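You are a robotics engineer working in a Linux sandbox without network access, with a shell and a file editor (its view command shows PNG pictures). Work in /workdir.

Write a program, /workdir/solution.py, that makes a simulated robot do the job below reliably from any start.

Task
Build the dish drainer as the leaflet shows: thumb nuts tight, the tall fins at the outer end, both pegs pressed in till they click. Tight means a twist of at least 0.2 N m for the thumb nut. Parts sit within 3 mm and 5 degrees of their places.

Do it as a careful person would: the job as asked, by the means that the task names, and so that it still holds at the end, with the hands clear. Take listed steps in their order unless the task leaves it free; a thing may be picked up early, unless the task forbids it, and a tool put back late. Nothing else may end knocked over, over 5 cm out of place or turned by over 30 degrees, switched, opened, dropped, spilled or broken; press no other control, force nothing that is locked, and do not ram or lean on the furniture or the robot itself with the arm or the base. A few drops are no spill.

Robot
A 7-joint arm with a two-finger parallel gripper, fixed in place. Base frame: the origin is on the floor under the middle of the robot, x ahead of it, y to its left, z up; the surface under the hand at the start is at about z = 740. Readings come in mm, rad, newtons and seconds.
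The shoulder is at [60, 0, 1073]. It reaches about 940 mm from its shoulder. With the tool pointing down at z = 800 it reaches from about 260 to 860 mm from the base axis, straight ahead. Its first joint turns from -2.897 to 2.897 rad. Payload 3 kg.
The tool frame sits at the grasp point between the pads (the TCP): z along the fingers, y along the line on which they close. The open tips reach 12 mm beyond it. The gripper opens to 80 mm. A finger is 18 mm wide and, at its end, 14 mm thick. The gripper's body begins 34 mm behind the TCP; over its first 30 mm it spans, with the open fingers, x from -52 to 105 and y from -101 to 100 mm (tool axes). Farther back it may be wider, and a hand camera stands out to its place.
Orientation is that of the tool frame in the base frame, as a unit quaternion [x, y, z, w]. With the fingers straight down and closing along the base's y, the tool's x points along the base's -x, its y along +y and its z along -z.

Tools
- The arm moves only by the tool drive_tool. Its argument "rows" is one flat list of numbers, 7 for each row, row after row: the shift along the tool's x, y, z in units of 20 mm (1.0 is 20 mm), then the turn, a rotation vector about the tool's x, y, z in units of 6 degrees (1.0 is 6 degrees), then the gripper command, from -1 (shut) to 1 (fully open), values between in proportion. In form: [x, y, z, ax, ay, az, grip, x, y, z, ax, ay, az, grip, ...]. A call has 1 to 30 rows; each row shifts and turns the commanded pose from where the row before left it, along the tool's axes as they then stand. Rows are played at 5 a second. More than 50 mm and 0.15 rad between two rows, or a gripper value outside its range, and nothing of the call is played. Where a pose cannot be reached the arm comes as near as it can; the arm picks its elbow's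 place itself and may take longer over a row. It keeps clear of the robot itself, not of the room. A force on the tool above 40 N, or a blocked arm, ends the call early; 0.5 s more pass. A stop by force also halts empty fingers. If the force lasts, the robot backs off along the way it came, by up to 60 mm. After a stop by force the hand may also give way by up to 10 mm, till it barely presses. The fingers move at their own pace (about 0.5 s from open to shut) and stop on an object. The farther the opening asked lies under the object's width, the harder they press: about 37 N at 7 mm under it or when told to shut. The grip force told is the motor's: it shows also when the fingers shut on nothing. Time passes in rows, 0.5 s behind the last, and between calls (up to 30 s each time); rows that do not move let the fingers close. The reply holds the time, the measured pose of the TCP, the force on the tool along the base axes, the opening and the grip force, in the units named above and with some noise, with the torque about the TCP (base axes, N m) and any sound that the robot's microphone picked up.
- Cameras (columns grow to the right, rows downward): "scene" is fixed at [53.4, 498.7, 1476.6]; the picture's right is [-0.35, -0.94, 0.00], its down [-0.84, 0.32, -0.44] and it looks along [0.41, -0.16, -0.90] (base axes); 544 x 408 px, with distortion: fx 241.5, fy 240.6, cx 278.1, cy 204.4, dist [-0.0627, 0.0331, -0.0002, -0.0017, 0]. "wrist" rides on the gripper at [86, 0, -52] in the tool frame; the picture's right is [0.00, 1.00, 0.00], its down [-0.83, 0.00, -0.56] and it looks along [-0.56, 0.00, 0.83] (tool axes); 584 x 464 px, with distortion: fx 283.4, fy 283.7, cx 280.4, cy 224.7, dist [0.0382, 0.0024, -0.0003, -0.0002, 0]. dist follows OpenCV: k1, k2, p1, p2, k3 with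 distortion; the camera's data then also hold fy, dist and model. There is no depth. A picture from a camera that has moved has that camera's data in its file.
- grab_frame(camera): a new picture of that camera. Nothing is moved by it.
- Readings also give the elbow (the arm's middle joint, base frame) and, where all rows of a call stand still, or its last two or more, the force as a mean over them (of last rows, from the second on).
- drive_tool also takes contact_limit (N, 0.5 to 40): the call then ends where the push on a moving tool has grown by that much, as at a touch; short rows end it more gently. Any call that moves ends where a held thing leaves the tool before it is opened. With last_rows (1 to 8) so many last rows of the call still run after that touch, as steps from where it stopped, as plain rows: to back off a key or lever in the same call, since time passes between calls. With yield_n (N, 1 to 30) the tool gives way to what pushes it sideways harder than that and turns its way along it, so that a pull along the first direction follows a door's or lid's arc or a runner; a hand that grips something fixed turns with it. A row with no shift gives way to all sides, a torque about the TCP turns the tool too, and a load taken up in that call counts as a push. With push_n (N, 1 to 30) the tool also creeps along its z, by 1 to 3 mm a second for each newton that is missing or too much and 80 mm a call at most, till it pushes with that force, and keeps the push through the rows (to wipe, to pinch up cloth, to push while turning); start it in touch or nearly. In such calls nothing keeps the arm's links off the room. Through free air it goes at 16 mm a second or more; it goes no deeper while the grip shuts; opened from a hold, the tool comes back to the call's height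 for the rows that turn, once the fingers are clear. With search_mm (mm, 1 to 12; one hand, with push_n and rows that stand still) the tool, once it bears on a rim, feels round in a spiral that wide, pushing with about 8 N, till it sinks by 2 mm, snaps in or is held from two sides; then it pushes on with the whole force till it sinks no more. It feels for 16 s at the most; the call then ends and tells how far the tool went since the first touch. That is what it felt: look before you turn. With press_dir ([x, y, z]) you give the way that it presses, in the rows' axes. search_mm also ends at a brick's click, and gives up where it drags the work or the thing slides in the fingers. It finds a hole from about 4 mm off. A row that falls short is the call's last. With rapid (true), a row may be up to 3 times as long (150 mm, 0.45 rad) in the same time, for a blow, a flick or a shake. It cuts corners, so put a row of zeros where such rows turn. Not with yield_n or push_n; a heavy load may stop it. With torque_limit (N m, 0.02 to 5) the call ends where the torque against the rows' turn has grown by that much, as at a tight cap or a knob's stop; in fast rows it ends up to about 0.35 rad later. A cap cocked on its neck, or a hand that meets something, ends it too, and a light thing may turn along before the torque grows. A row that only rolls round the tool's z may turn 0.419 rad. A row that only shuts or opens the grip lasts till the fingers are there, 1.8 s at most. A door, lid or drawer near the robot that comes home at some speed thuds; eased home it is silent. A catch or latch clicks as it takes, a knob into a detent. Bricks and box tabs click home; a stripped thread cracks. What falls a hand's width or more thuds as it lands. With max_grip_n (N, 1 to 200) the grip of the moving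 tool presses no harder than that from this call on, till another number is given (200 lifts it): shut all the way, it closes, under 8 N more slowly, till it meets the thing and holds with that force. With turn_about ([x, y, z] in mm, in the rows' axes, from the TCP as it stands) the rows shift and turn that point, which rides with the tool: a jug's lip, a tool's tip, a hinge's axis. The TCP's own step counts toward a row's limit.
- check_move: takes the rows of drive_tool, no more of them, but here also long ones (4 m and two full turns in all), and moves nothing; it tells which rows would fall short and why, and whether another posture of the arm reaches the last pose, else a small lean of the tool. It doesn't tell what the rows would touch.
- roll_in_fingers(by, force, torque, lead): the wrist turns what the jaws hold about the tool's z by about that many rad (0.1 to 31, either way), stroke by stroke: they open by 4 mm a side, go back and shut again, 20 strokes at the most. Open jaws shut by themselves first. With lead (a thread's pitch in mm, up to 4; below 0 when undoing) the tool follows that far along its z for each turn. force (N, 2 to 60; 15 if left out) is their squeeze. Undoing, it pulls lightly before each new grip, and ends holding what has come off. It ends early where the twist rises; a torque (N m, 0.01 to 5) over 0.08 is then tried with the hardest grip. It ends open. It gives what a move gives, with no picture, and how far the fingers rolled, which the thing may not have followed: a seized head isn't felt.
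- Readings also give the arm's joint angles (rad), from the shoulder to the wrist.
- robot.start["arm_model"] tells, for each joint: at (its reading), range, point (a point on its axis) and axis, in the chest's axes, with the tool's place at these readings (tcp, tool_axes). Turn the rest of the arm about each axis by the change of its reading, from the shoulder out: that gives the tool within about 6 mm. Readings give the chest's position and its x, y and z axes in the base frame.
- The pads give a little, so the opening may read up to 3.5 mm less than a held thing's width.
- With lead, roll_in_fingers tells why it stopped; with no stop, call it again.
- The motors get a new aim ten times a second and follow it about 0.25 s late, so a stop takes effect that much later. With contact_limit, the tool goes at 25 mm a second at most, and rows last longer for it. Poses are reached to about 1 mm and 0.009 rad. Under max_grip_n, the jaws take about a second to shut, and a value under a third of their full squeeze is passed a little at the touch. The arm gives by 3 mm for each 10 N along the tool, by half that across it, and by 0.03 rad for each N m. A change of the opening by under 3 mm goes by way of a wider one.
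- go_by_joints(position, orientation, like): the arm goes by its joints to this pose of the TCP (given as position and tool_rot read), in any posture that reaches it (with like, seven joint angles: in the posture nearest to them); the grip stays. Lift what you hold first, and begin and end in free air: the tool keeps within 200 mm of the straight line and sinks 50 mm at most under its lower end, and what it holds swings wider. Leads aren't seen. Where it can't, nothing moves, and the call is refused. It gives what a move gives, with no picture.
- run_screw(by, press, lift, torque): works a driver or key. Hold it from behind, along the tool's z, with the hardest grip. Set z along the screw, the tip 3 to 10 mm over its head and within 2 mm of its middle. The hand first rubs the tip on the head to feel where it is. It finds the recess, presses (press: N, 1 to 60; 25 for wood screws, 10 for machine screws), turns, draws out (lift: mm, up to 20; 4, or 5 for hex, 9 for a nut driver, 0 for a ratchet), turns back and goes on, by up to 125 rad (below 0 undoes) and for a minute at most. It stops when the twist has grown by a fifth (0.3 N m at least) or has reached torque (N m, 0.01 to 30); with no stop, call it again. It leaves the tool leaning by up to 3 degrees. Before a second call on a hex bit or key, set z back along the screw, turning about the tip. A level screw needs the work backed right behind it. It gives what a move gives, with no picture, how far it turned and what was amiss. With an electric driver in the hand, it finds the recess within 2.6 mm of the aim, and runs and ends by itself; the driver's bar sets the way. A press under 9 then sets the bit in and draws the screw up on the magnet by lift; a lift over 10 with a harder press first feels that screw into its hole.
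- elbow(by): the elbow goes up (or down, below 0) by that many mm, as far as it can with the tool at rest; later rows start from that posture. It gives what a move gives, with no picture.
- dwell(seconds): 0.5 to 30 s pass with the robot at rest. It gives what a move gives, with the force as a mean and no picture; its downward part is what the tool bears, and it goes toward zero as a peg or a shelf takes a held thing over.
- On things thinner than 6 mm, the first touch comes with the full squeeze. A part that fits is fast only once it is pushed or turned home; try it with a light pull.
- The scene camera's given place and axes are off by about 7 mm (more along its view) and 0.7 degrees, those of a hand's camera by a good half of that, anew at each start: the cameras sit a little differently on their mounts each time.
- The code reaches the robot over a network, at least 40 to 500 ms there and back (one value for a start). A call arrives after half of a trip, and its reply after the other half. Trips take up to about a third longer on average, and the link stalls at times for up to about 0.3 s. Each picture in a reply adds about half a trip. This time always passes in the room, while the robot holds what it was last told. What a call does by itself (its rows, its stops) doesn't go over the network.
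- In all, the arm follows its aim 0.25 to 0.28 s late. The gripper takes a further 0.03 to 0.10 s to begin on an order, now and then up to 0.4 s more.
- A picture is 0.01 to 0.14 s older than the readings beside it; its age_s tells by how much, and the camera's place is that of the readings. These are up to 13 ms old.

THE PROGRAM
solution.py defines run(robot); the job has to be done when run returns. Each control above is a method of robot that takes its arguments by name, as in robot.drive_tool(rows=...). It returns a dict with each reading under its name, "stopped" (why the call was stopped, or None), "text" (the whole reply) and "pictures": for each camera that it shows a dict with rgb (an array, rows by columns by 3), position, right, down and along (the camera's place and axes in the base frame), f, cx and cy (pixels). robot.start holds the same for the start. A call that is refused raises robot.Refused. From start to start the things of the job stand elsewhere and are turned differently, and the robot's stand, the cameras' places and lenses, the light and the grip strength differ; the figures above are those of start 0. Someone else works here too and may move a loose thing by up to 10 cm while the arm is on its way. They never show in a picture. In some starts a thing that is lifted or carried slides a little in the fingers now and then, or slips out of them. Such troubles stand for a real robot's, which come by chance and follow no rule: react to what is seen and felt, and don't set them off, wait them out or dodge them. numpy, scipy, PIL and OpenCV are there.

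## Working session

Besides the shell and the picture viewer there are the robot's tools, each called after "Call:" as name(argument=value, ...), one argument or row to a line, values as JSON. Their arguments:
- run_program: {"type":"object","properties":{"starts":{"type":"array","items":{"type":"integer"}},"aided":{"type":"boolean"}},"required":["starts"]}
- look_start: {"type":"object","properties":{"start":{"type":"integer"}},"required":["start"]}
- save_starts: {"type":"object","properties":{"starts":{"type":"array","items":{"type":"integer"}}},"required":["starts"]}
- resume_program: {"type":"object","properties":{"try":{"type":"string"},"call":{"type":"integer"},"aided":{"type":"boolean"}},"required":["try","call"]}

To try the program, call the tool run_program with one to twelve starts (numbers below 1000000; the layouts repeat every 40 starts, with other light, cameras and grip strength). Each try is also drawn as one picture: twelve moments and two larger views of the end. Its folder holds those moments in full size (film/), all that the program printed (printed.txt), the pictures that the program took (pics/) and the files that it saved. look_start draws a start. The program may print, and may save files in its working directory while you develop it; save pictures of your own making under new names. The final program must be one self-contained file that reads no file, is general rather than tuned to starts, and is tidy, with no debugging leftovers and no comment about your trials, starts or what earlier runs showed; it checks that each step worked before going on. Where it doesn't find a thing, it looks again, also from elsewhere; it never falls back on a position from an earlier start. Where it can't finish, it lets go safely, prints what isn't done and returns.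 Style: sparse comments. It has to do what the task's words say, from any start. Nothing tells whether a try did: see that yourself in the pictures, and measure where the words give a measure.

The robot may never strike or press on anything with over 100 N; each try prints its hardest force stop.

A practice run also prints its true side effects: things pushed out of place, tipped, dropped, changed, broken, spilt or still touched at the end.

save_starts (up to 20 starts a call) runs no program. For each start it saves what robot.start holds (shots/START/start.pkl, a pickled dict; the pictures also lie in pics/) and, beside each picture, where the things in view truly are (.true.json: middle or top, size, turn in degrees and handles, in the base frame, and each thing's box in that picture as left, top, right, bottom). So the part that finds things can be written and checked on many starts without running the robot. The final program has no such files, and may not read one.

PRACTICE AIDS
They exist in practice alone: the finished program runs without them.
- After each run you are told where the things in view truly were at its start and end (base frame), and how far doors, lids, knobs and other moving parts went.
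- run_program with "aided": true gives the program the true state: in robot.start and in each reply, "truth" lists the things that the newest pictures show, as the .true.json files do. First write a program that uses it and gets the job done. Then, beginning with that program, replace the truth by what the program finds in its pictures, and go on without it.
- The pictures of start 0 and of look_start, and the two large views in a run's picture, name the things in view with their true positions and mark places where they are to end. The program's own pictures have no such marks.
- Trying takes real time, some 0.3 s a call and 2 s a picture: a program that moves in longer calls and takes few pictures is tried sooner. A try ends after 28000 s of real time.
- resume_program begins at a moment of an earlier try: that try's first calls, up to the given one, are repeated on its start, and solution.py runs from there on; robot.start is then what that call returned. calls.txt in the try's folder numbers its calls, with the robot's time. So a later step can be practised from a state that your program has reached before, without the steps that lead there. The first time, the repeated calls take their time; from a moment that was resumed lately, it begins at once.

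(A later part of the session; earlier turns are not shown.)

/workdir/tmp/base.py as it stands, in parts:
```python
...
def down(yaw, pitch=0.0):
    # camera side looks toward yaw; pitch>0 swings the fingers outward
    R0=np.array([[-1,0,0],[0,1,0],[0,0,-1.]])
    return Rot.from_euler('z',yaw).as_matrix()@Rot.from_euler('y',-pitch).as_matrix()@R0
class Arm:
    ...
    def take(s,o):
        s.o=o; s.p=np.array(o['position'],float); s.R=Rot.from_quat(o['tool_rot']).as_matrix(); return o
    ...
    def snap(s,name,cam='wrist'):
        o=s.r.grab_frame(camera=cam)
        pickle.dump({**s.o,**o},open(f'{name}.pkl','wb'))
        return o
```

View /workdir/tmp/v.png

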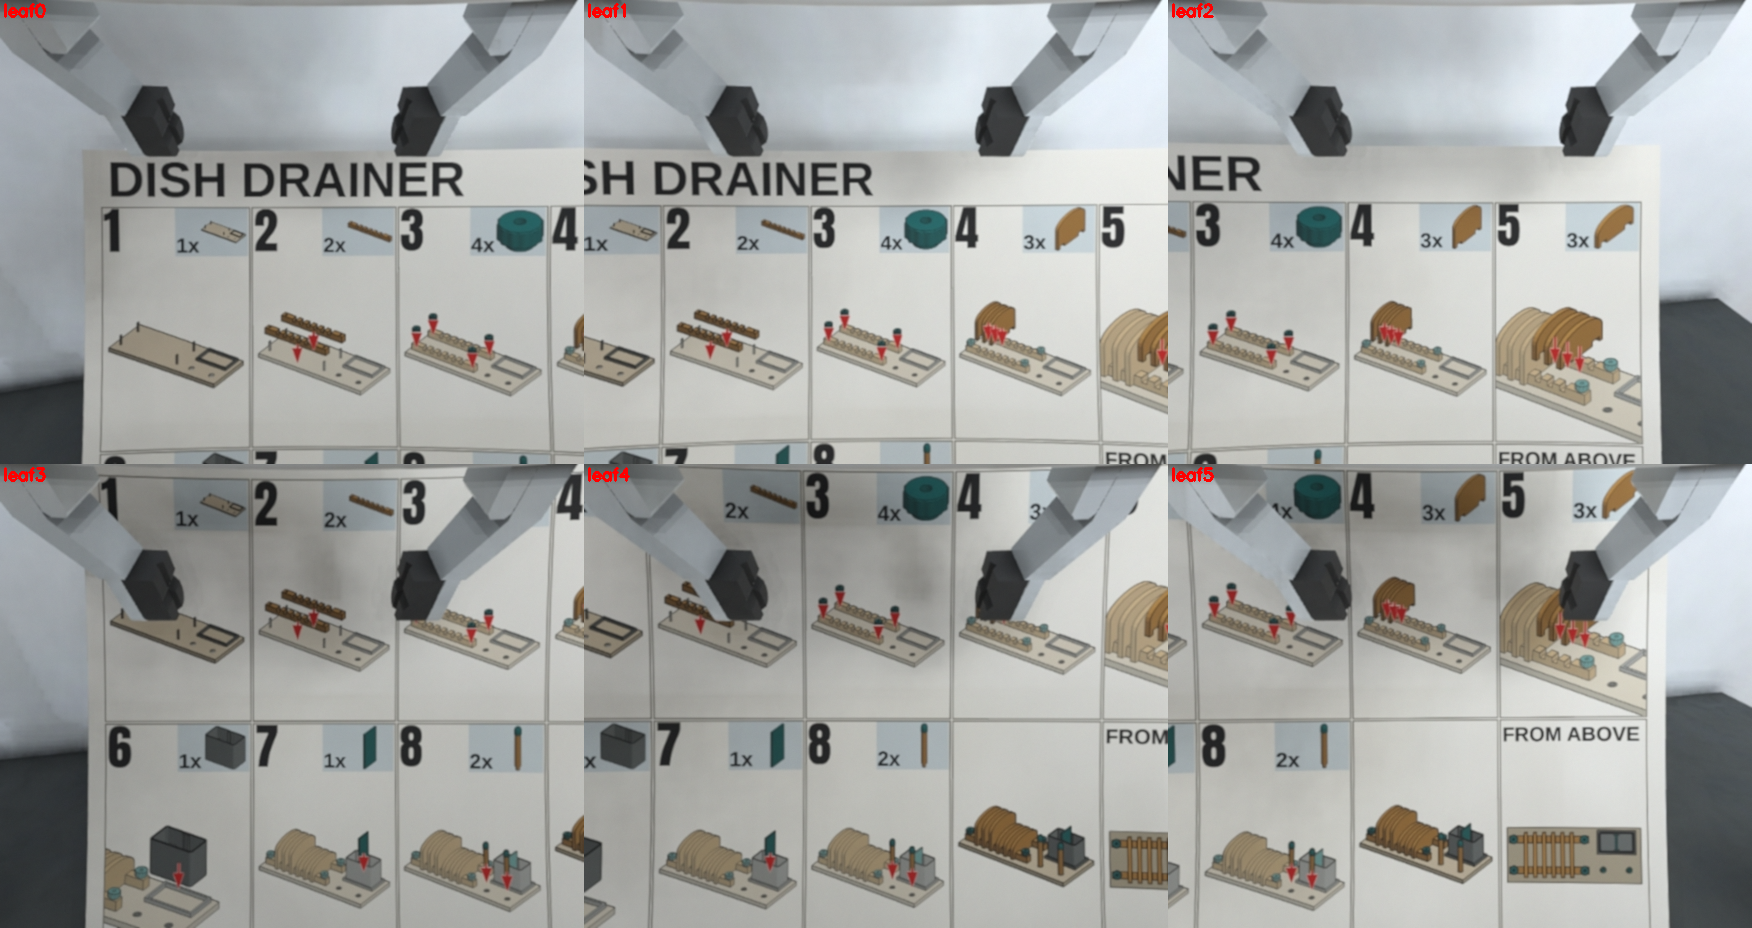

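View /workdir/tmp/v2.png

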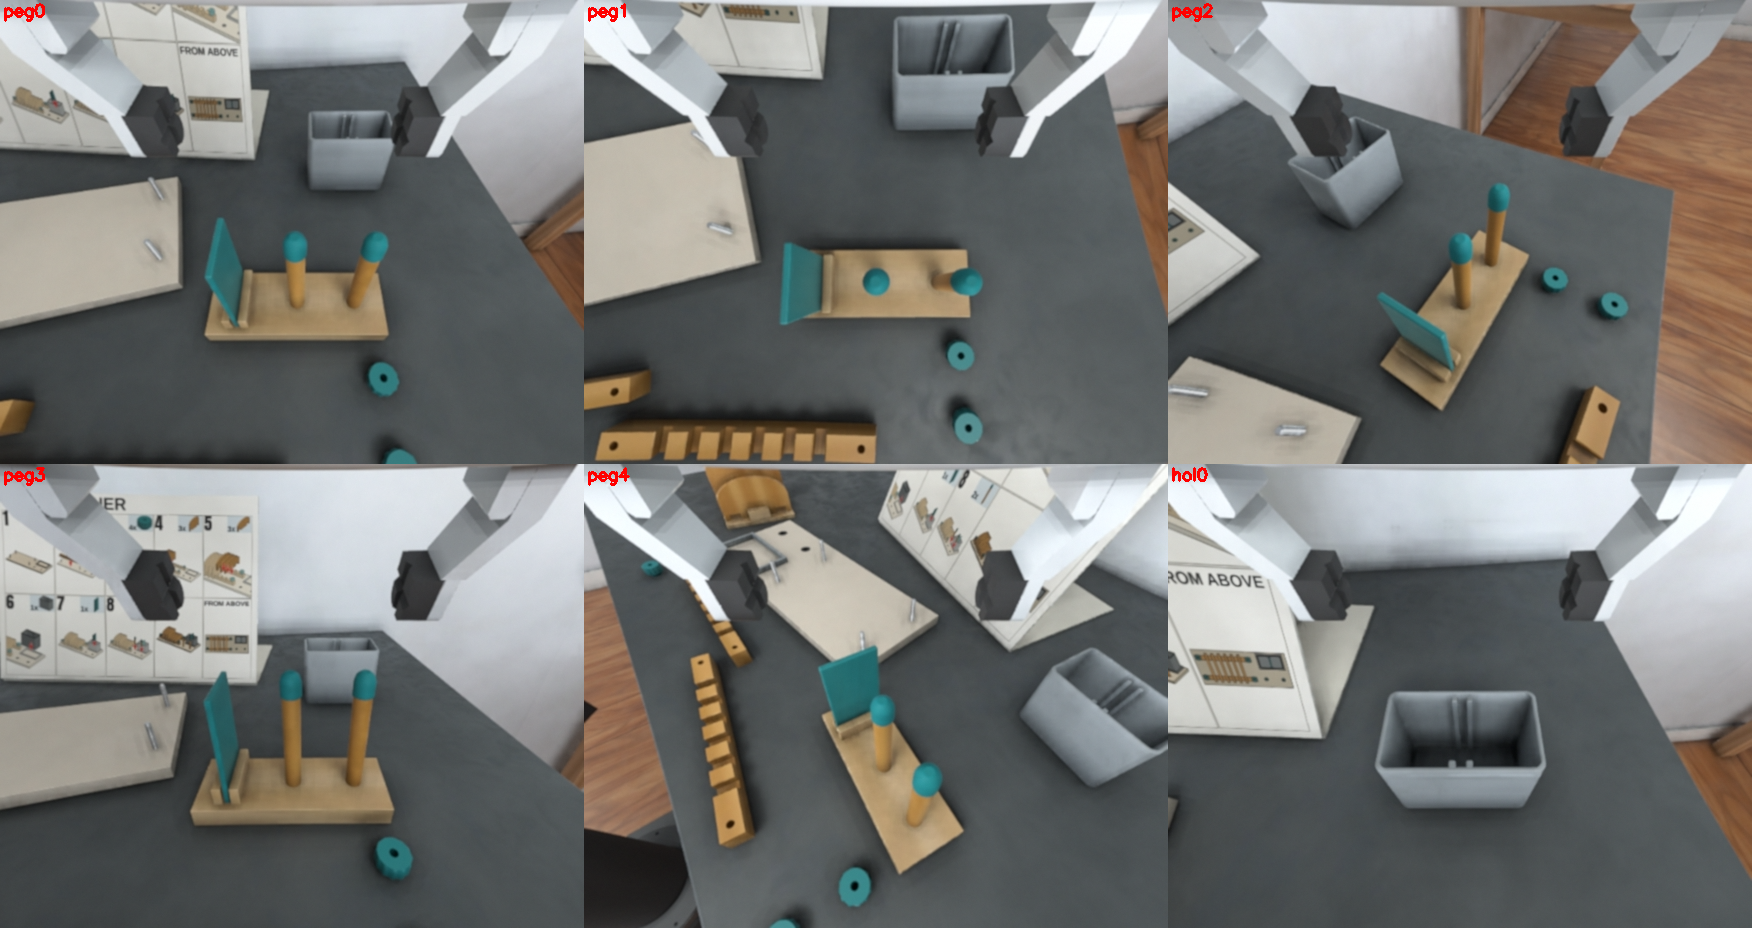

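View /workdir/tmp/v3.png

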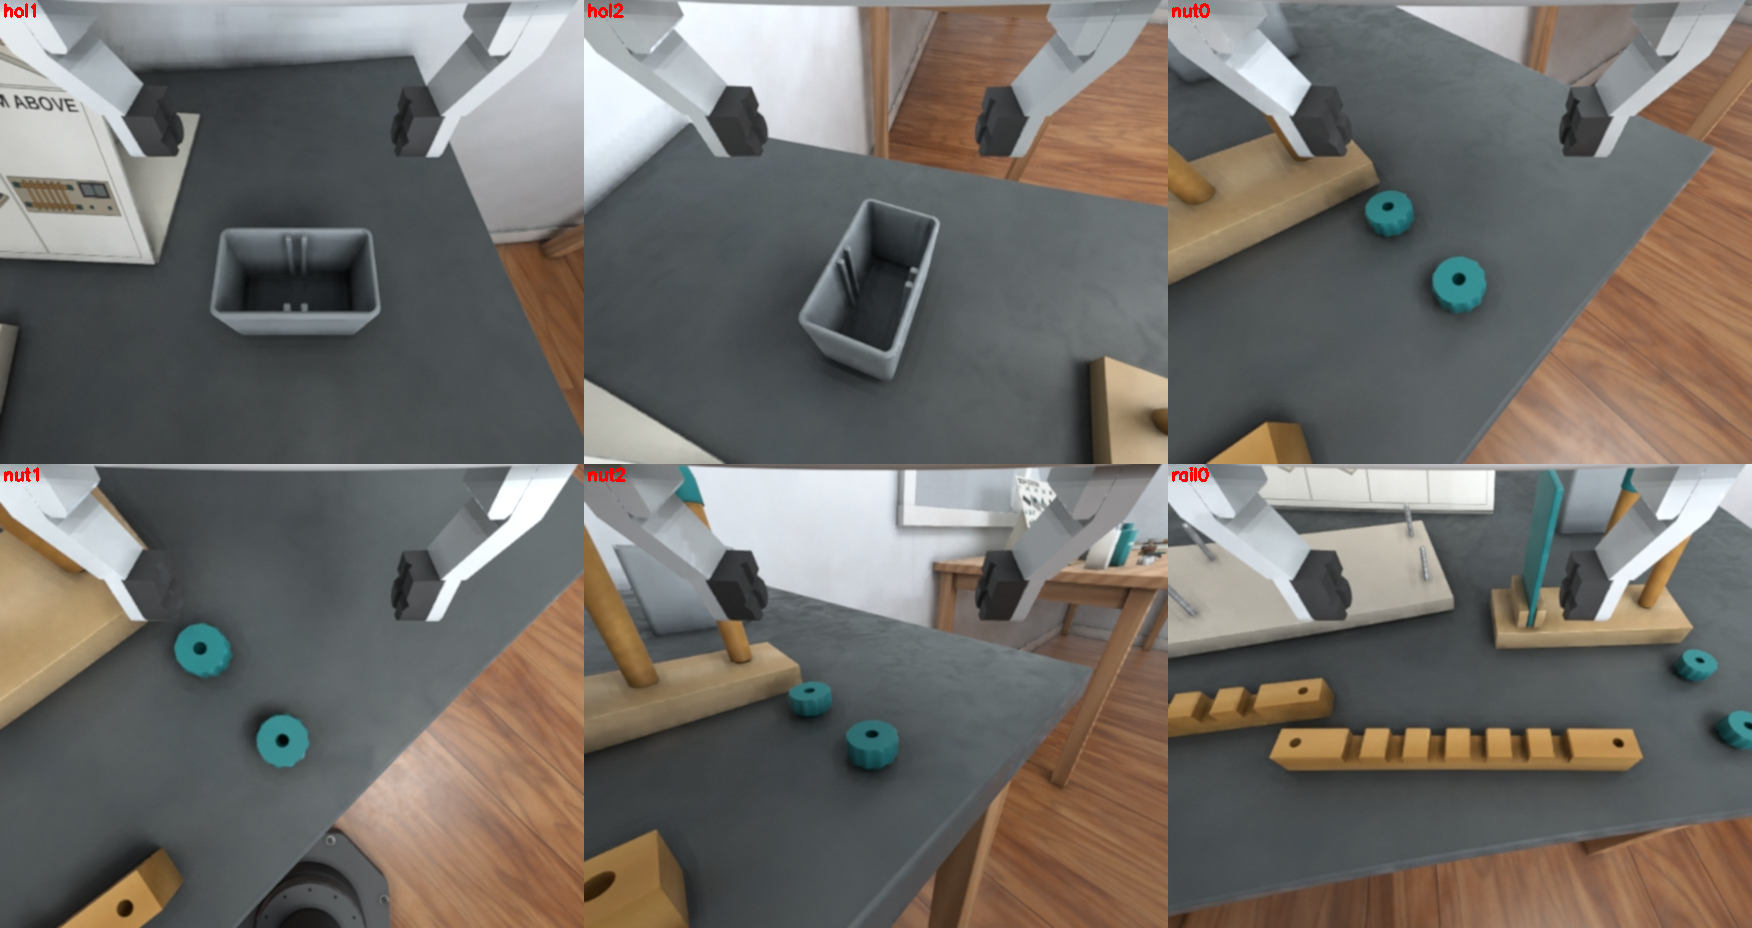

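View /workdir/tmp/v4.png

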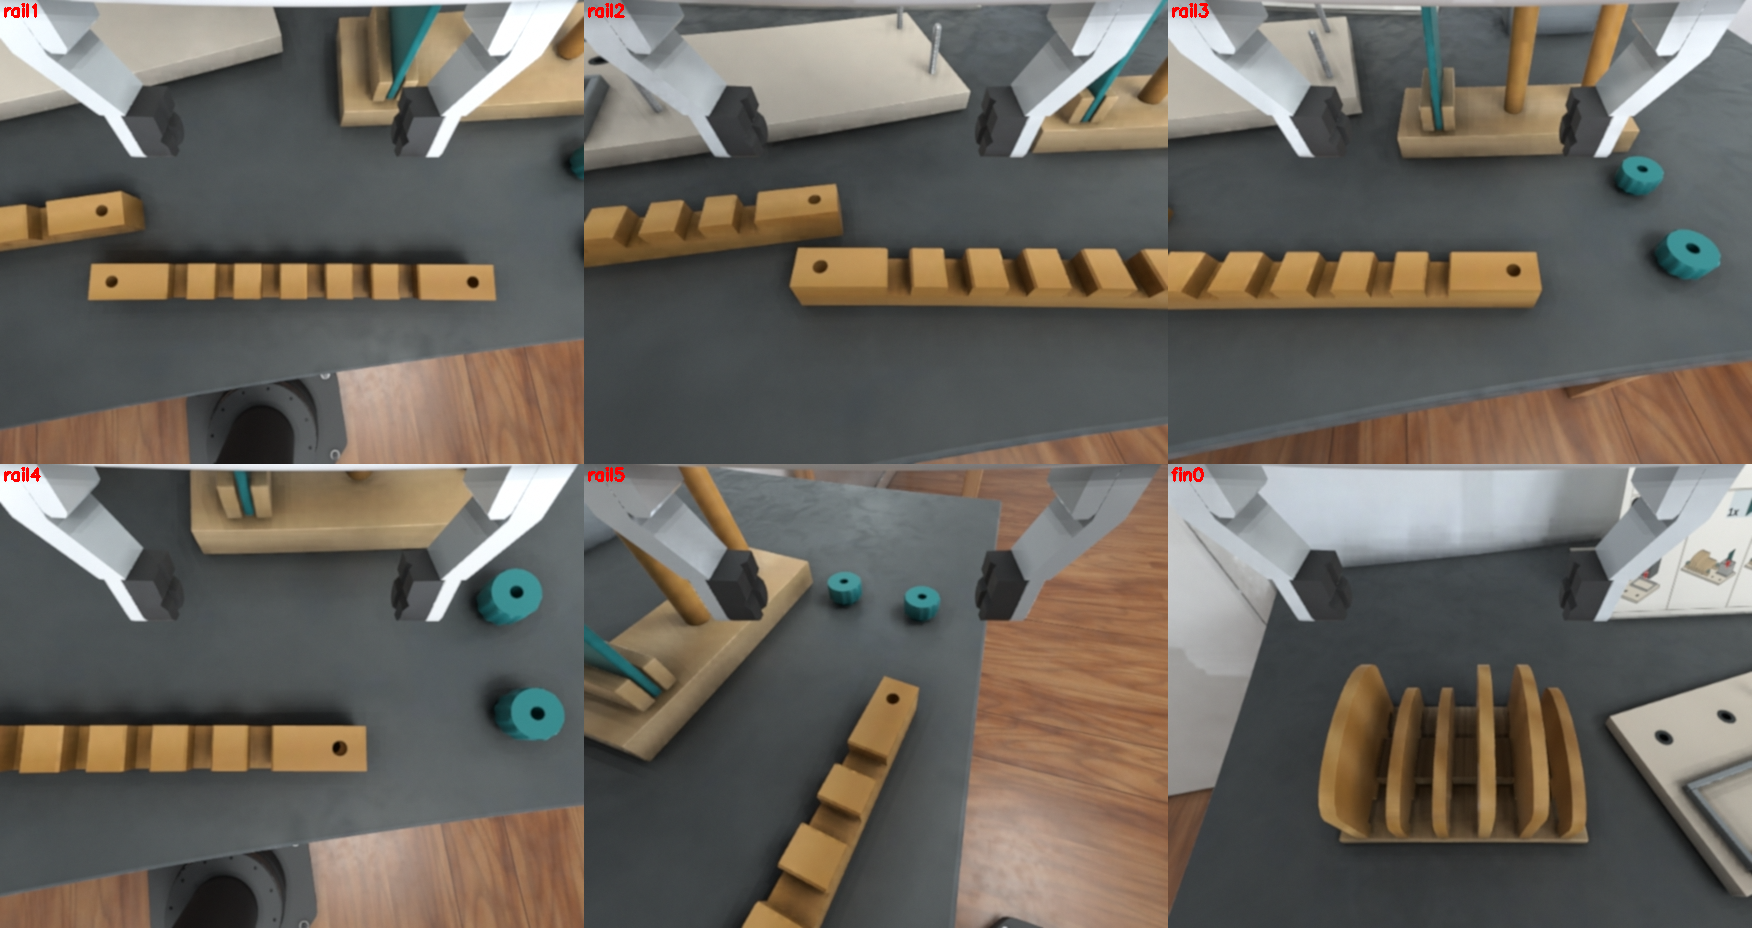

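View /workdir/tmp/v5.png

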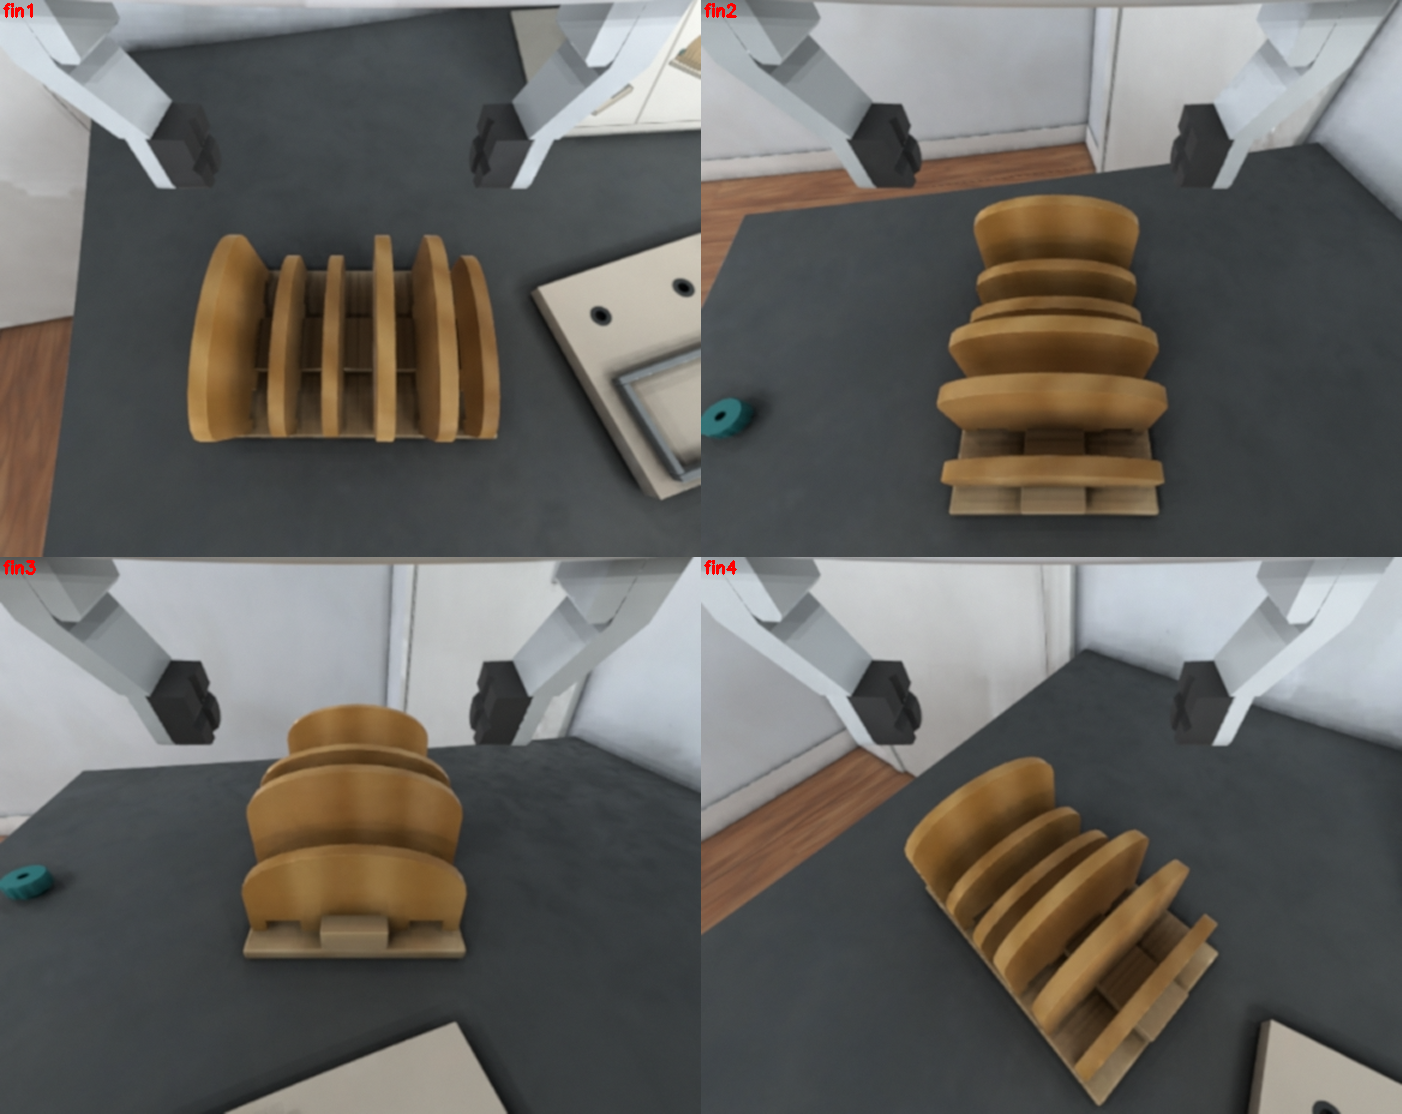

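```bash
cd /workdir; cat tmp/base.py > solution.py; cat >> solution.py <<'E'
def run(robot):
    a=Arm(robot); Z=np.array([0,0,1.])
    cp,cR=a.p.copy(),a.R.copy()
    def rep(tag):
        print(tag,'err',np.round(a.p-cp,1),np.round(np.degrees(Rot.from_matrix(a.R@cR.T).as_rotvec()),2),'t',a.o['time_s'],'F',a.o['force'],a.o['stopped'])
    def go(p,R,still=0,tag='go',**kw):
        nonlocal cp,cR
        a.p,a.R=cp,cR
        rows=a.rows(p,R,still=still)
        cp,cR=np.array(p,float),R
        a.take(robot.drive_tool(rows=[float(v) for r in rows for v in r],**kw)); rep(tag)
    def U(d): return np.array([np.cos(np.radians(d)),np.sin(np.radians(d)),0])
    def view(name,c,yaw,pitch,dist,roll=0):
        R=down(np.radians(yaw),np.radians(pitch))@Rot.from_euler('x',np.radians(roll)).as_matrix()
        al=R@np.array([-0.56,0,0.83]); dn=R@np.array([-0.83,0,-0.56])
        cam=np.array(c,float)-dist*(al-0.15*dn)
        p=cam-R@np.array([86,0,-52])
        go(p,R,still=2,tag=name); a.snap(name)
    c=np.array([415,458,755.])
    view('c0',c,53,0,330)
    for k in range(2): go(cp,cR,tag='still')
    a.take(robot.dwell(seconds=2)); rep('dwell')
    view('c1',c,-7,0,300)
    view('c2',c,-37,-15,300)
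    view('c3',c,53,-30,300)
    view('c4',c,113,0,300)
    view('c5',c,143,-15,300)
    view('c6',c,53,20,280)
    view('c7',c,53,-10,280,roll=20)
    view('c8',c,53,-10,280,roll=-20)
    view('c9',c+U(143)*130,53,-25,170)
    view('c10',c+U(143)*130,100,-10,170)
    view('c11',c+U(143)*130,0,-10,170)
    view('c12',c+U(143)*60-U(53)*30,53,20,170)
    view('c13',c-U(143)*170,53,-25,170)
    view('c14',c-U(143)*170,120,10,170)
    go([415,458,850],down(np.radians(53)),still=2)
    for d in ([0.3,0,0],[0.3,0,0],[0.3,0,0],[-0.3,0,0],[-0.3,0,0],[-0.3,0,0],[0,1,0],[0,1,0],[0,-1,0],[0,-1,0],[0,0,-1],[0,0,-1],[0,0,1],[0,0,1]):
        go(cp+d,cR,still=1,tag=str(d))
    for r in (0.2,0.2,0.2,-0.2,-0.2,-0.2):
        go(cp,Rot.from_euler('z',np.radians(r)).as_matrix()@cR,still=1,tag='rz %g'%r)
    for g in (-0.4,-0.75,-1):
        a.g=g; go(cp,cR,still=3,tag='grip'); print(a.o['grip_width'],a.o['grip_force']); a.snap('g%d'%(-100*g))
    print(robot.check_move(rows=[0,0,1,0,0,0,1, -25,0,0,0,0,0,1]))
    go([415,458,780],cR,still=1)
    go([415,458,755],cR,contact_limit=4,tag='touch'); print(a.o['text'])
    go(cp,cR,still=1,tag='still'); print(a.o['position'],a.o['force'])
    go(cp+Z*10,cR,still=1,tag='up10'); print(a.o['position'],a.o['force'])
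    go(cp+Z*50,cR,still=1,tag='up50'); print(a.o['position'],a.o['force'])
E

```

```text
(no output)
```

Call:
run_program(
  starts=[0],
)

```text
start 0: the program ran to its end; ended at 86 s after 66 calls; force stops 1, the hardest at 40 N; side effects: none; picture: runs/007_start0/film.png
truly, at the start (base frame, mm): drainer slab middle [415.0, 458.0, 765.0], turned 143.0 degrees; notched rail middle [291.0, 363.0, 751.0], turned 136.0 degrees; notched rail middle [400.0, 175.0, 751.0], turned 127.0 degrees; tall plate fin middle [135.0, 809.0, 795.0], turned -56.0 degrees; tall plate fin middle [191.0, 724.0, 795.0], turned -56.0 degrees; tall plate fin middle [210.0, 695.0, 795.0], turned -56.0 degrees; short plate fin middle [154.0, 780.0, 779.0], turned -56.0 degrees; short plate fin middle [172.0, 752.0, 779.0], turned -56.0 degrees; short plate fin middle [229.0, 667.0, 779.0], turned -56.0 degrees; cutlery holder middle [776.0, 243.0, 781.0], turned -51.0 degrees; cutlery divider middle [547.0, 211.0, 809.0], turned -51.0 degrees; thumb nut middle [141.0, 447.0, 748.0], turned -35.0 degrees; thumb nut middle [10.0, 569.0, 748.0], turned 104.0 degrees; thumb nut middle [577.0, 67.0, 748.0], turned 40.0 degrees; thumb nut middle [532.0, 26.0, 748.0], turned 5.0 degrees; drying peg middle [583.0, 167.0, 808.0], turned 129.0 degrees
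truly, at the end (base frame, mm): drainer slab middle [415.0, 458.0, 765.0], turned 143.0 degrees; notched rail middle [291.0, 363.0, 751.0], turned 136.0 degrees; notched rail middle [400.0, 175.0, 751.0], turned 127.0 degrees; tall plate fin middle [135.0, 809.0, 795.0], turned -56.0 degrees; tall plate fin middle [191.0, 724.0, 795.0], turned -56.0 degrees; tall plate fin middle [210.0, 695.0, 795.0], turned -56.0 degrees; short plate fin middle [154.0, 780.0, 779.0], turned -56.0 degrees; short plate fin middle [172.0, 752.0, 779.0], turned -56.0 degrees; short plate fin middle [229.0, 667.0, 779.0], turned -56.0 degrees; cutlery holder middle [776.0, 243.0, 781.0], turned -51.0 degrees; cutlery divider middle [547.0, 211.0, 809.0], turned -51.0 degrees; thumb nut middle [141.0, 447.0, 748.0], turned -35.0 degrees; thumb nut middle [10.0, 569.0, 748.0], turned 104.0 degrees; drying peg middle [583.0, 167.0, 808.0], turned 129.0 degrees; dish drainer leaflet middle [673.0, 590.0, 873.0], turned -54.0 degrees; fin holder middle [182.0, 738.0, 752.0], turned -56.0 degrees
F [-0.2, -0.1, 0.2] None
[0, 0, 1] err [-0.1 -0.7 -0.4] [-0.1  -0.05  0.23] t 67.0 F [0.0, -0.1, 0.2] None
[0, 0, 1] err [ 1.4  0.1 -0.3] [-0.1  -0.05  0.23] t 68.0 F [0.1, 0.2, -0.2] None
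rz 0.2 err [ 1.3  0.1 -0.3] [-0.1  -0.05  0.03] t 69.0 F [0.6, -0.4, 0.2] None
rz 0.2 err [ 0.8 -1.  -0.2] [-0.1  -0.05 -0.17] t 70.1 F [-0.5, 0.3, -0.4] None
rz 0.2 err [-0.2 -0.5 -0.4] [-0.1  -0.05  0.15] t 71.2 F [-0.3, 0.0, 0.5] None
rz -0.2 err [-0.1  0.4 -0.5] [-0.1  -0.05 -0.17] t 72.2 F [0.6, -1.1, -0.2] None
rz -0.2 err [-0.2 -0.7  0.5] [-0.1  -0.05  0.03] t 73.3 F [0.2, -0.4, 0.5] None
rz -0.2 err [-0.2 -0.6  0.4] [-0.1  -0.05  0.23] t 74.3 F [0.0, 0.0, -0.1] None
grip err [-0.3 -0.6 -0.8] [-0.1  -0.05  0.23] t 76.2 F [0.0, 0.4, -0.5] None
23.9 0.0
grip err [-0.4 -0.5 -0.8] [-0.1  -0.05  0.23] t 78.0 F [-0.2, 1.0, 0.1] None
9.1 0.1
grip err [-0.4 -0.5 -0.8] [-0.1  -0.05  0.23] t 79.8 F [-0.6, 0.4, 0.5] None
0.1 28.8
{'stopped': None, 'text': 'would fall short: row 2 (row 2: the arm is stretched; short by 274.0 mm and 0.0 rad; no clear posture reaches the last pose from here)', 'would fall short': 'row 2 (row 2: the arm is stretched; short by 274.0 mm and 0.0 rad; no clear posture reaches the last pose from here)', 'pictures': {}}
go err [-1.7 -1.9 -0.3] [0.   0.   0.08] t 81.4 F [0.4, 0.6, -0.4] None
touch err [-3.  -1.5 14.2] [ 0.05 -0.1   0.23] t 82.8 F [0.2, -1.4, 2.3] stopped in row 1: the force on the tool passed its limit at 40 N (the readings are from after the stop); the commanded pose is now the measured one
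time_s: 82.8
position: [412.0, 456.5, 769.2]
tool_rot: [-0.448, 0.894, 0.0, 0.001]
force: [0.2, -1.4, 2.3]
torque: [0.02, 0.01, 0.01]
grip_width: 0.1
grip_force: 0.0
joint angles: [0.41, 0.682, 0.471, 2.058, -0.599, 0.534, 0.389]
elbow: [279.8, 135.8, 1274.4]
joints allow a turn about the tool's z of: [2.793, -4.363]
chest position: [-0.1, -0.0, 1073.0]
chest axes: [[1.0, 0.0, 0.0], [0.0, 1.0, 0.0], [0.0, 0.0, 1.0]]
stops so far: 1, the hardest at 40 N
stopped in row 1: the force on the tool passed its limit at 40 N (the readings are from after the stop); the commanded pose is now the measured one
still err [-3.1 -1.5 14.2] [ 0.05 -0.1   0.23] t 83.8 F [-0.1, -0.1, -0.4] None
[411.9, 456.5, 769.2] [-0.1, -0.1, -0.4]
up10 err [-3.2 -2.7 13.3] [ 0.05 -0.1   0.23] t 84.9 F [-0.7, -0.2, 0.1] None
[411.8, 455.3, 778.3] [-0.7, -0.2, 0.1]
up50 err [-4.8 -1.9 11.3] [ 0.05 -0.1   0.23] t 86.1 F [-0.2, -0.4, 0.2] None
[410.2, 456.1, 826.3] [-0.2, -0.4, 0.2]
```

```bash
cd /workdir; head -32 runs/007*/printed.txt
```

```text
c0 err [ 1.6 -3.7 -0.5] [ 0.26 -0.    0.13] t 2.9 F [0.3, -0.5, 0.4] None
still err [ 1.7 -3.9 -0.5] [ 0.26 -0.    0.13] t 3.9 F [-0.1, 0.2, 0.4] None
still err [ 1.7 -3.9 -0.5] [ 0.26 -0.    0.13] t 4.8 F [-0.7, 0.6, 0.5] None
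dwell err [ 1.7 -3.9 -0.5] [ 0.26 -0.    0.13] t 7.4 F [0.3, 0.1, 0.1] None
c1 err [ 0.1 -0.6 -0.8] [-0.35 -0.09 -0.22] t 10.3 F [-0.1, -0.4, 0.4] None
c2 err [ 0.1  1.4 -0.6] [-0.19 -0.03 -0.04] t 12.6 F [-0.5, 0.9, 0.4] None
c3 err [-0.9  0.4 -0.7] [-0.05  0.04  0.13] t 16.6 F [0.2, 0.5, -0.6] None
c4 err [-2.  -0.2 -0.8] [-0.25  0.03  0.  ] t 19.9 F [-0.2, 0.0, -1.1] None
c5 err [-0.3 -0.5  0.4] [ 0.04 -0.04 -0.04] t 22.1 F [-0.5, 0.4, 0.0] None
c6 err [-1.2 -0.2  0.8] [ 0.04  0.06 -0.01] t 26.1 F [0.0, -0.1, -0.1] None
c7 err [ 0.5  1.1 -1.3] [-0.06 -0.09  0.1 ] t 28.6 F [-0.2, 0.0, -0.1] None
c8 err [2.2 0.4 1.1] [0.13 0.18 0.1 ] t 31.1 F [0.5, 0.4, 0.3] None
c9 err [ 1.2 -2.3  0.5] [0.14 0.13 0.04] t 33.6 F [0.4, 0.3, -0.3] None
c10 err [-0.5  0.2 -1. ] [ 0.05  0.22 -0.09] t 36.6 F [-0.4, 0.4, 0.1] None
c11 err [-0.5  0.6 -0.4] [ 0.   -0.02  0.  ] t 40.8 F [0.8, 0.1, -0.7] None
c12 err [-0.2  0.7  0.4] [-0.03 -0.1   0.06] t 44.0 F [-0.9, 0.3, -0.8] None
c13 err [-0.8  0.3 -0.3] [ 0.15  0.11 -0.01] t 46.6 F [0.4, 0.1, -0.2] None
c14 err [ 0.2  0.8 -0.7] [ 0.17 -0.03  0.02] t 50.1 F [-0.4, 1.5, -0.4] None
go err [0.  0.1 1.4] [-0.1  -0.05  0.08] t 53.3 F [0.2, 0.3, -0.3] None
[0.3, 0, 0] err [-0.3  0.2  1.5] [-0.1  -0.05  0.23] t 54.4 F [0.3, 0.2, 0.3] None
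[0.3, 0, 0] err [ 0.3 -0.3  0.4] [-0.1  -0.05  0.23] t 55.4 F [0.4, -0.9, 0.6] None
[0.3, 0, 0] err [-0.  -0.3  0.4] [-0.1  -0.05  0.23] t 56.5 F [-0.3, 1.1, -0.1] None
[-0.3, 0, 0] err [ 0.3 -0.3  0.4] [-0.1  -0.05  0.23] t 57.5 F [0.1, -0.3, 0.1] None
[-0.3, 0, 0] err [ 0.7 -0.1 -0.5] [-0.1  -0.05  0.23] t 58.5 F [-0.5, -0.4, 1.0] None
[-0.3, 0, 0] err [ 0.7 -1.1 -0.4] [-0.1  -0.05  0.23] t 59.6 F [-0.2, -0.5, 0.3] None
[0, 1, 0] err [ 0.1 -1.  -0.5] [-0.1  -0.05  0.23] t 60.6 F [-0.1, -1.0, 0.6] None
[0, 1, 0] err [ 0.4 -0.5 -0.3] [-0.1  -0.05  0.23] t 61.7 F [0.5, 1.5, 0.0] None
[0, -1, 0] err [ 0.3 -0.7 -0.4] [-0.1  -0.05  0.23] t 62.8 F [-0.3, -0.3, 0.1] None
[0, -1, 0] err [-0.1 -0.7 -0.4] [-0.1  -0.05  0.23] t 63.8 F [-0.8, 0.0, 0.1] None
[0, 0, -1] err [-0.1 -0.6 -0.5] [-0.1  -0.05  0.23] t 64.9 F [-0.3, 0.5, -0.3] None
[0, 0, -1] err [-0.1 -0.6  0.7] [-0.1  -0.05  0.23] t 65.9 F [-0.2, -0.1, 0.2] None
[0, 0, 1] err [-0.1 -0.7 -0.4] [-0.1  -0.05  0.23] t 67.0 F [0.0, -0.1, 0.2] None
```

```bash
cd /workdir; cat tmp/base.py > solution.py; cat >> solution.py <<'E'
def run(robot):
    a=Arm(robot); Z=np.array([0,0,1.])
    cp,cR=a.p.copy(),a.R.copy(); log=[]
    def go(p,R,still=0,tag='go',step=40,**kw):
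        nonlocal cp,cR
        a.p,a.R=cp,cR
        rows=a.rows(p,R,still=still,step=step)
        cp,cR=np.array(p,float),R
        a.take(robot.drive_tool(rows=[float(v) for r in rows for v in r],**kw))
        log.append((tag,cp.copy(),cR.copy(),a.p.copy(),a.R.copy(),a.o['joint angles'],a.o['time_s']))
    go([415,358,1000],down(np.radians(53)),still=2)
    for i in range(20): go(cp+[0.25,0,0],cR,tag='x')
    for i in range(12): go(cp-[0.25,0,0],cR,tag='-x')
    for i in range(12): go(cp-[0,0,2],cR,tag='z2')
    for i in range(6): go(cp-[0,0,8],cR,tag='z8',step=1)
    for i in range(6): go(cp+[0,0,8],cR,tag='z8y',step=2,yield_n=5)
    for i in range(8): go(cp+[0.25,0,0],cR,tag='xy',yield_n=20)
    for i in range(8): go(cp+[0.25,0,0],cR,tag='xc',contact_limit=20)
    for i in range(12): go(cp,Rot.from_euler('z',np.radians(0.15)).as_matrix()@cR,tag='rz')
    pickle.dump(log,open('log.pkl','wb'))
E

```

```text
(no output)
```

Call:
run_program(
  starts=[0,3],
  aided=true,
)

```text
start 0: the program ran to its end; ended at 87 s after 85 calls; force stops 0; side effects: none; picture: runs/008_start0/film.png
truly, at the start (base frame, mm): drainer slab middle [415.0, 458.0, 765.0], turned 143.0 degrees; notched rail middle [291.0, 363.0, 751.0], turned 136.0 degrees; notched rail middle [400.0, 175.0, 751.0], turned 127.0 degrees; tall plate fin middle [135.0, 809.0, 795.0], turned -56.0 degrees; tall plate fin middle [191.0, 724.0, 795.0], turned -56.0 degrees; tall plate fin middle [210.0, 695.0, 795.0], turned -56.0 degrees; short plate fin middle [154.0, 780.0, 779.0], turned -56.0 degrees; short plate fin middle [172.0, 752.0, 779.0], turned -56.0 degrees; short plate fin middle [229.0, 667.0, 779.0], turned -56.0 degrees; cutlery holder middle [776.0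, 243.0, 781.0], turned -51.0 degrees; cutlery divider middle [547.0, 211.0, 809.0], turned -51.0 degrees; thumb nut middle [141.0, 447.0, 748.0], turned -35.0 degrees; thumb nut middle [10.0, 569.0, 748.0], turned 104.0 degrees; thumb nut middle [577.0, 67.0, 748.0], turned 40.0 degrees; thumb nut middle [532.0, 26.0, 748.0], turned 5.0 degrees; drying peg middle [583.0, 167.0, 808.0], turned 129.0 degrees
truly, at the end (base frame, mm): drainer slab middle [415.0, 458.0, 765.0], turned 143.0 degrees; notched rail middle [291.0, 363.0, 751.0], turned 136.0 degrees; notched rail middle [400.0, 175.0, 751.0], turned 127.0 degrees; tall plate fin middle [135.0, 809.0, 795.0], turned -56.0 degrees; tall plate fin middle [191.0, 724.0, 795.0], turned -56.0 degrees; tall plate fin middle [210.0, 695.0, 795.0], turned -56.0 degrees; short plate fin middle [154.0, 780.0, 779.0], turned -56.0 degrees; short plate fin middle [172.0, 752.0, 779.0], turned -56.0 degrees; short plate fin middle [229.0, 667.0, 779.0], turned -56.0 degrees; cutlery holder middle [776.0, 243.0, 781.0], turned -51.0 degrees; cutlery divider middle [547.0, 211.0, 809.0], turned -51.0 degrees; thumb nut middle [141.0, 447.0, 748.0], turned -35.0 degrees; thumb nut middle [10.0, 569.0, 748.0], turned 104.0 degrees; drying peg middle [583.0, 167.0, 808.0], turned 129.0 degrees; peg holder middle [583.0, 167.0, 758.0], turned -51.0 degrees; dish drainer leaflet middle [673.0, 590.0, 873.0], turned -54.0 degrees

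start 3: the program ran to its end; ended at 86 s after 85 calls; force stops 0; side effects: none; picture: runs/008_start3/film.png
truly, at the start (base frame, mm): drainer slab middle [538.0, -7.0, 765.0], turned -87.0 degrees; notched rail middle [363.0, 113.0, 751.0], turned 95.0 degrees; notched rail middle [358.0, -243.0, 751.0], turned -91.0 degrees; tall plate fin middle [571.0, 429.0, 795.0], turned -106.0 degrees; tall plate fin middle [543.0, 331.0, 795.0], turned -106.0 degrees; tall plate fin middle [533.0, 299.0, 795.0], turned -106.0 degrees; short plate fin middle [562.0, 397.0, 779.0], turned -106.0 degrees; short plate fin middle [552.0, 364.0, 779.0], turned -106.0 degrees; short plate fin middle [524.0, 266.0, 779.0], turned -106.0 degrees; cutlery holder middle [692.0, -392.0, 781.0], turned 170.0 degrees; cutlery divider middle [433.0, -269.0, 809.0], turned -59.0 degrees; thumb nut middle [336.0, 259.0, 748.0], turned -20.0 degrees; thumb nut middle [335.0, 352.0, 748.0], turned 175.0 degrees; thumb nut middle [316.0, -329.0, 748.0], turned 111.0 degrees; thumb nut middle [348.0, -454.0, 748.0], turned -162.0 degrees; drying peg middle [462.0, -317.0, 808.0], turned 121.0 degrees
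truly, at the end (base frame, mm): drainer slab middle [538.0, -7.0, 765.0], turned -87.0 degrees; tall plate fin middle [571.0, 429.0, 795.0], turned -106.0 degrees; tall plate fin middle [543.0, 331.0, 795.0], turned -106.0 degrees; tall plate fin middle [533.0, 299.0, 795.0], turned -106.0 degrees; short plate fin middle [562.0, 397.0, 779.0], turned -106.0 degrees; short plate fin middle [552.0, 364.0, 779.0], turned -106.0 degrees; short plate fin middle [524.0, 266.0, 779.0], turned -106.0 degrees; cutlery holder middle [692.0, -392.0, 781.0], turned 170.0 degrees; cutlery divider middle [433.0, -269.0, 809.0], turned -59.0 degrees; thumb nut middle [335.0, 352.0, 748.0], turned 175.0 degrees; drying peg middle [462.0, -317.0, 808.0], turned 121.0 degrees; drying peg middle [491.0, -365.0, 808.0], turned 121.0 degrees; fin holder middle [547.0, 348.0, 752.0], turned -106.0 degrees
```

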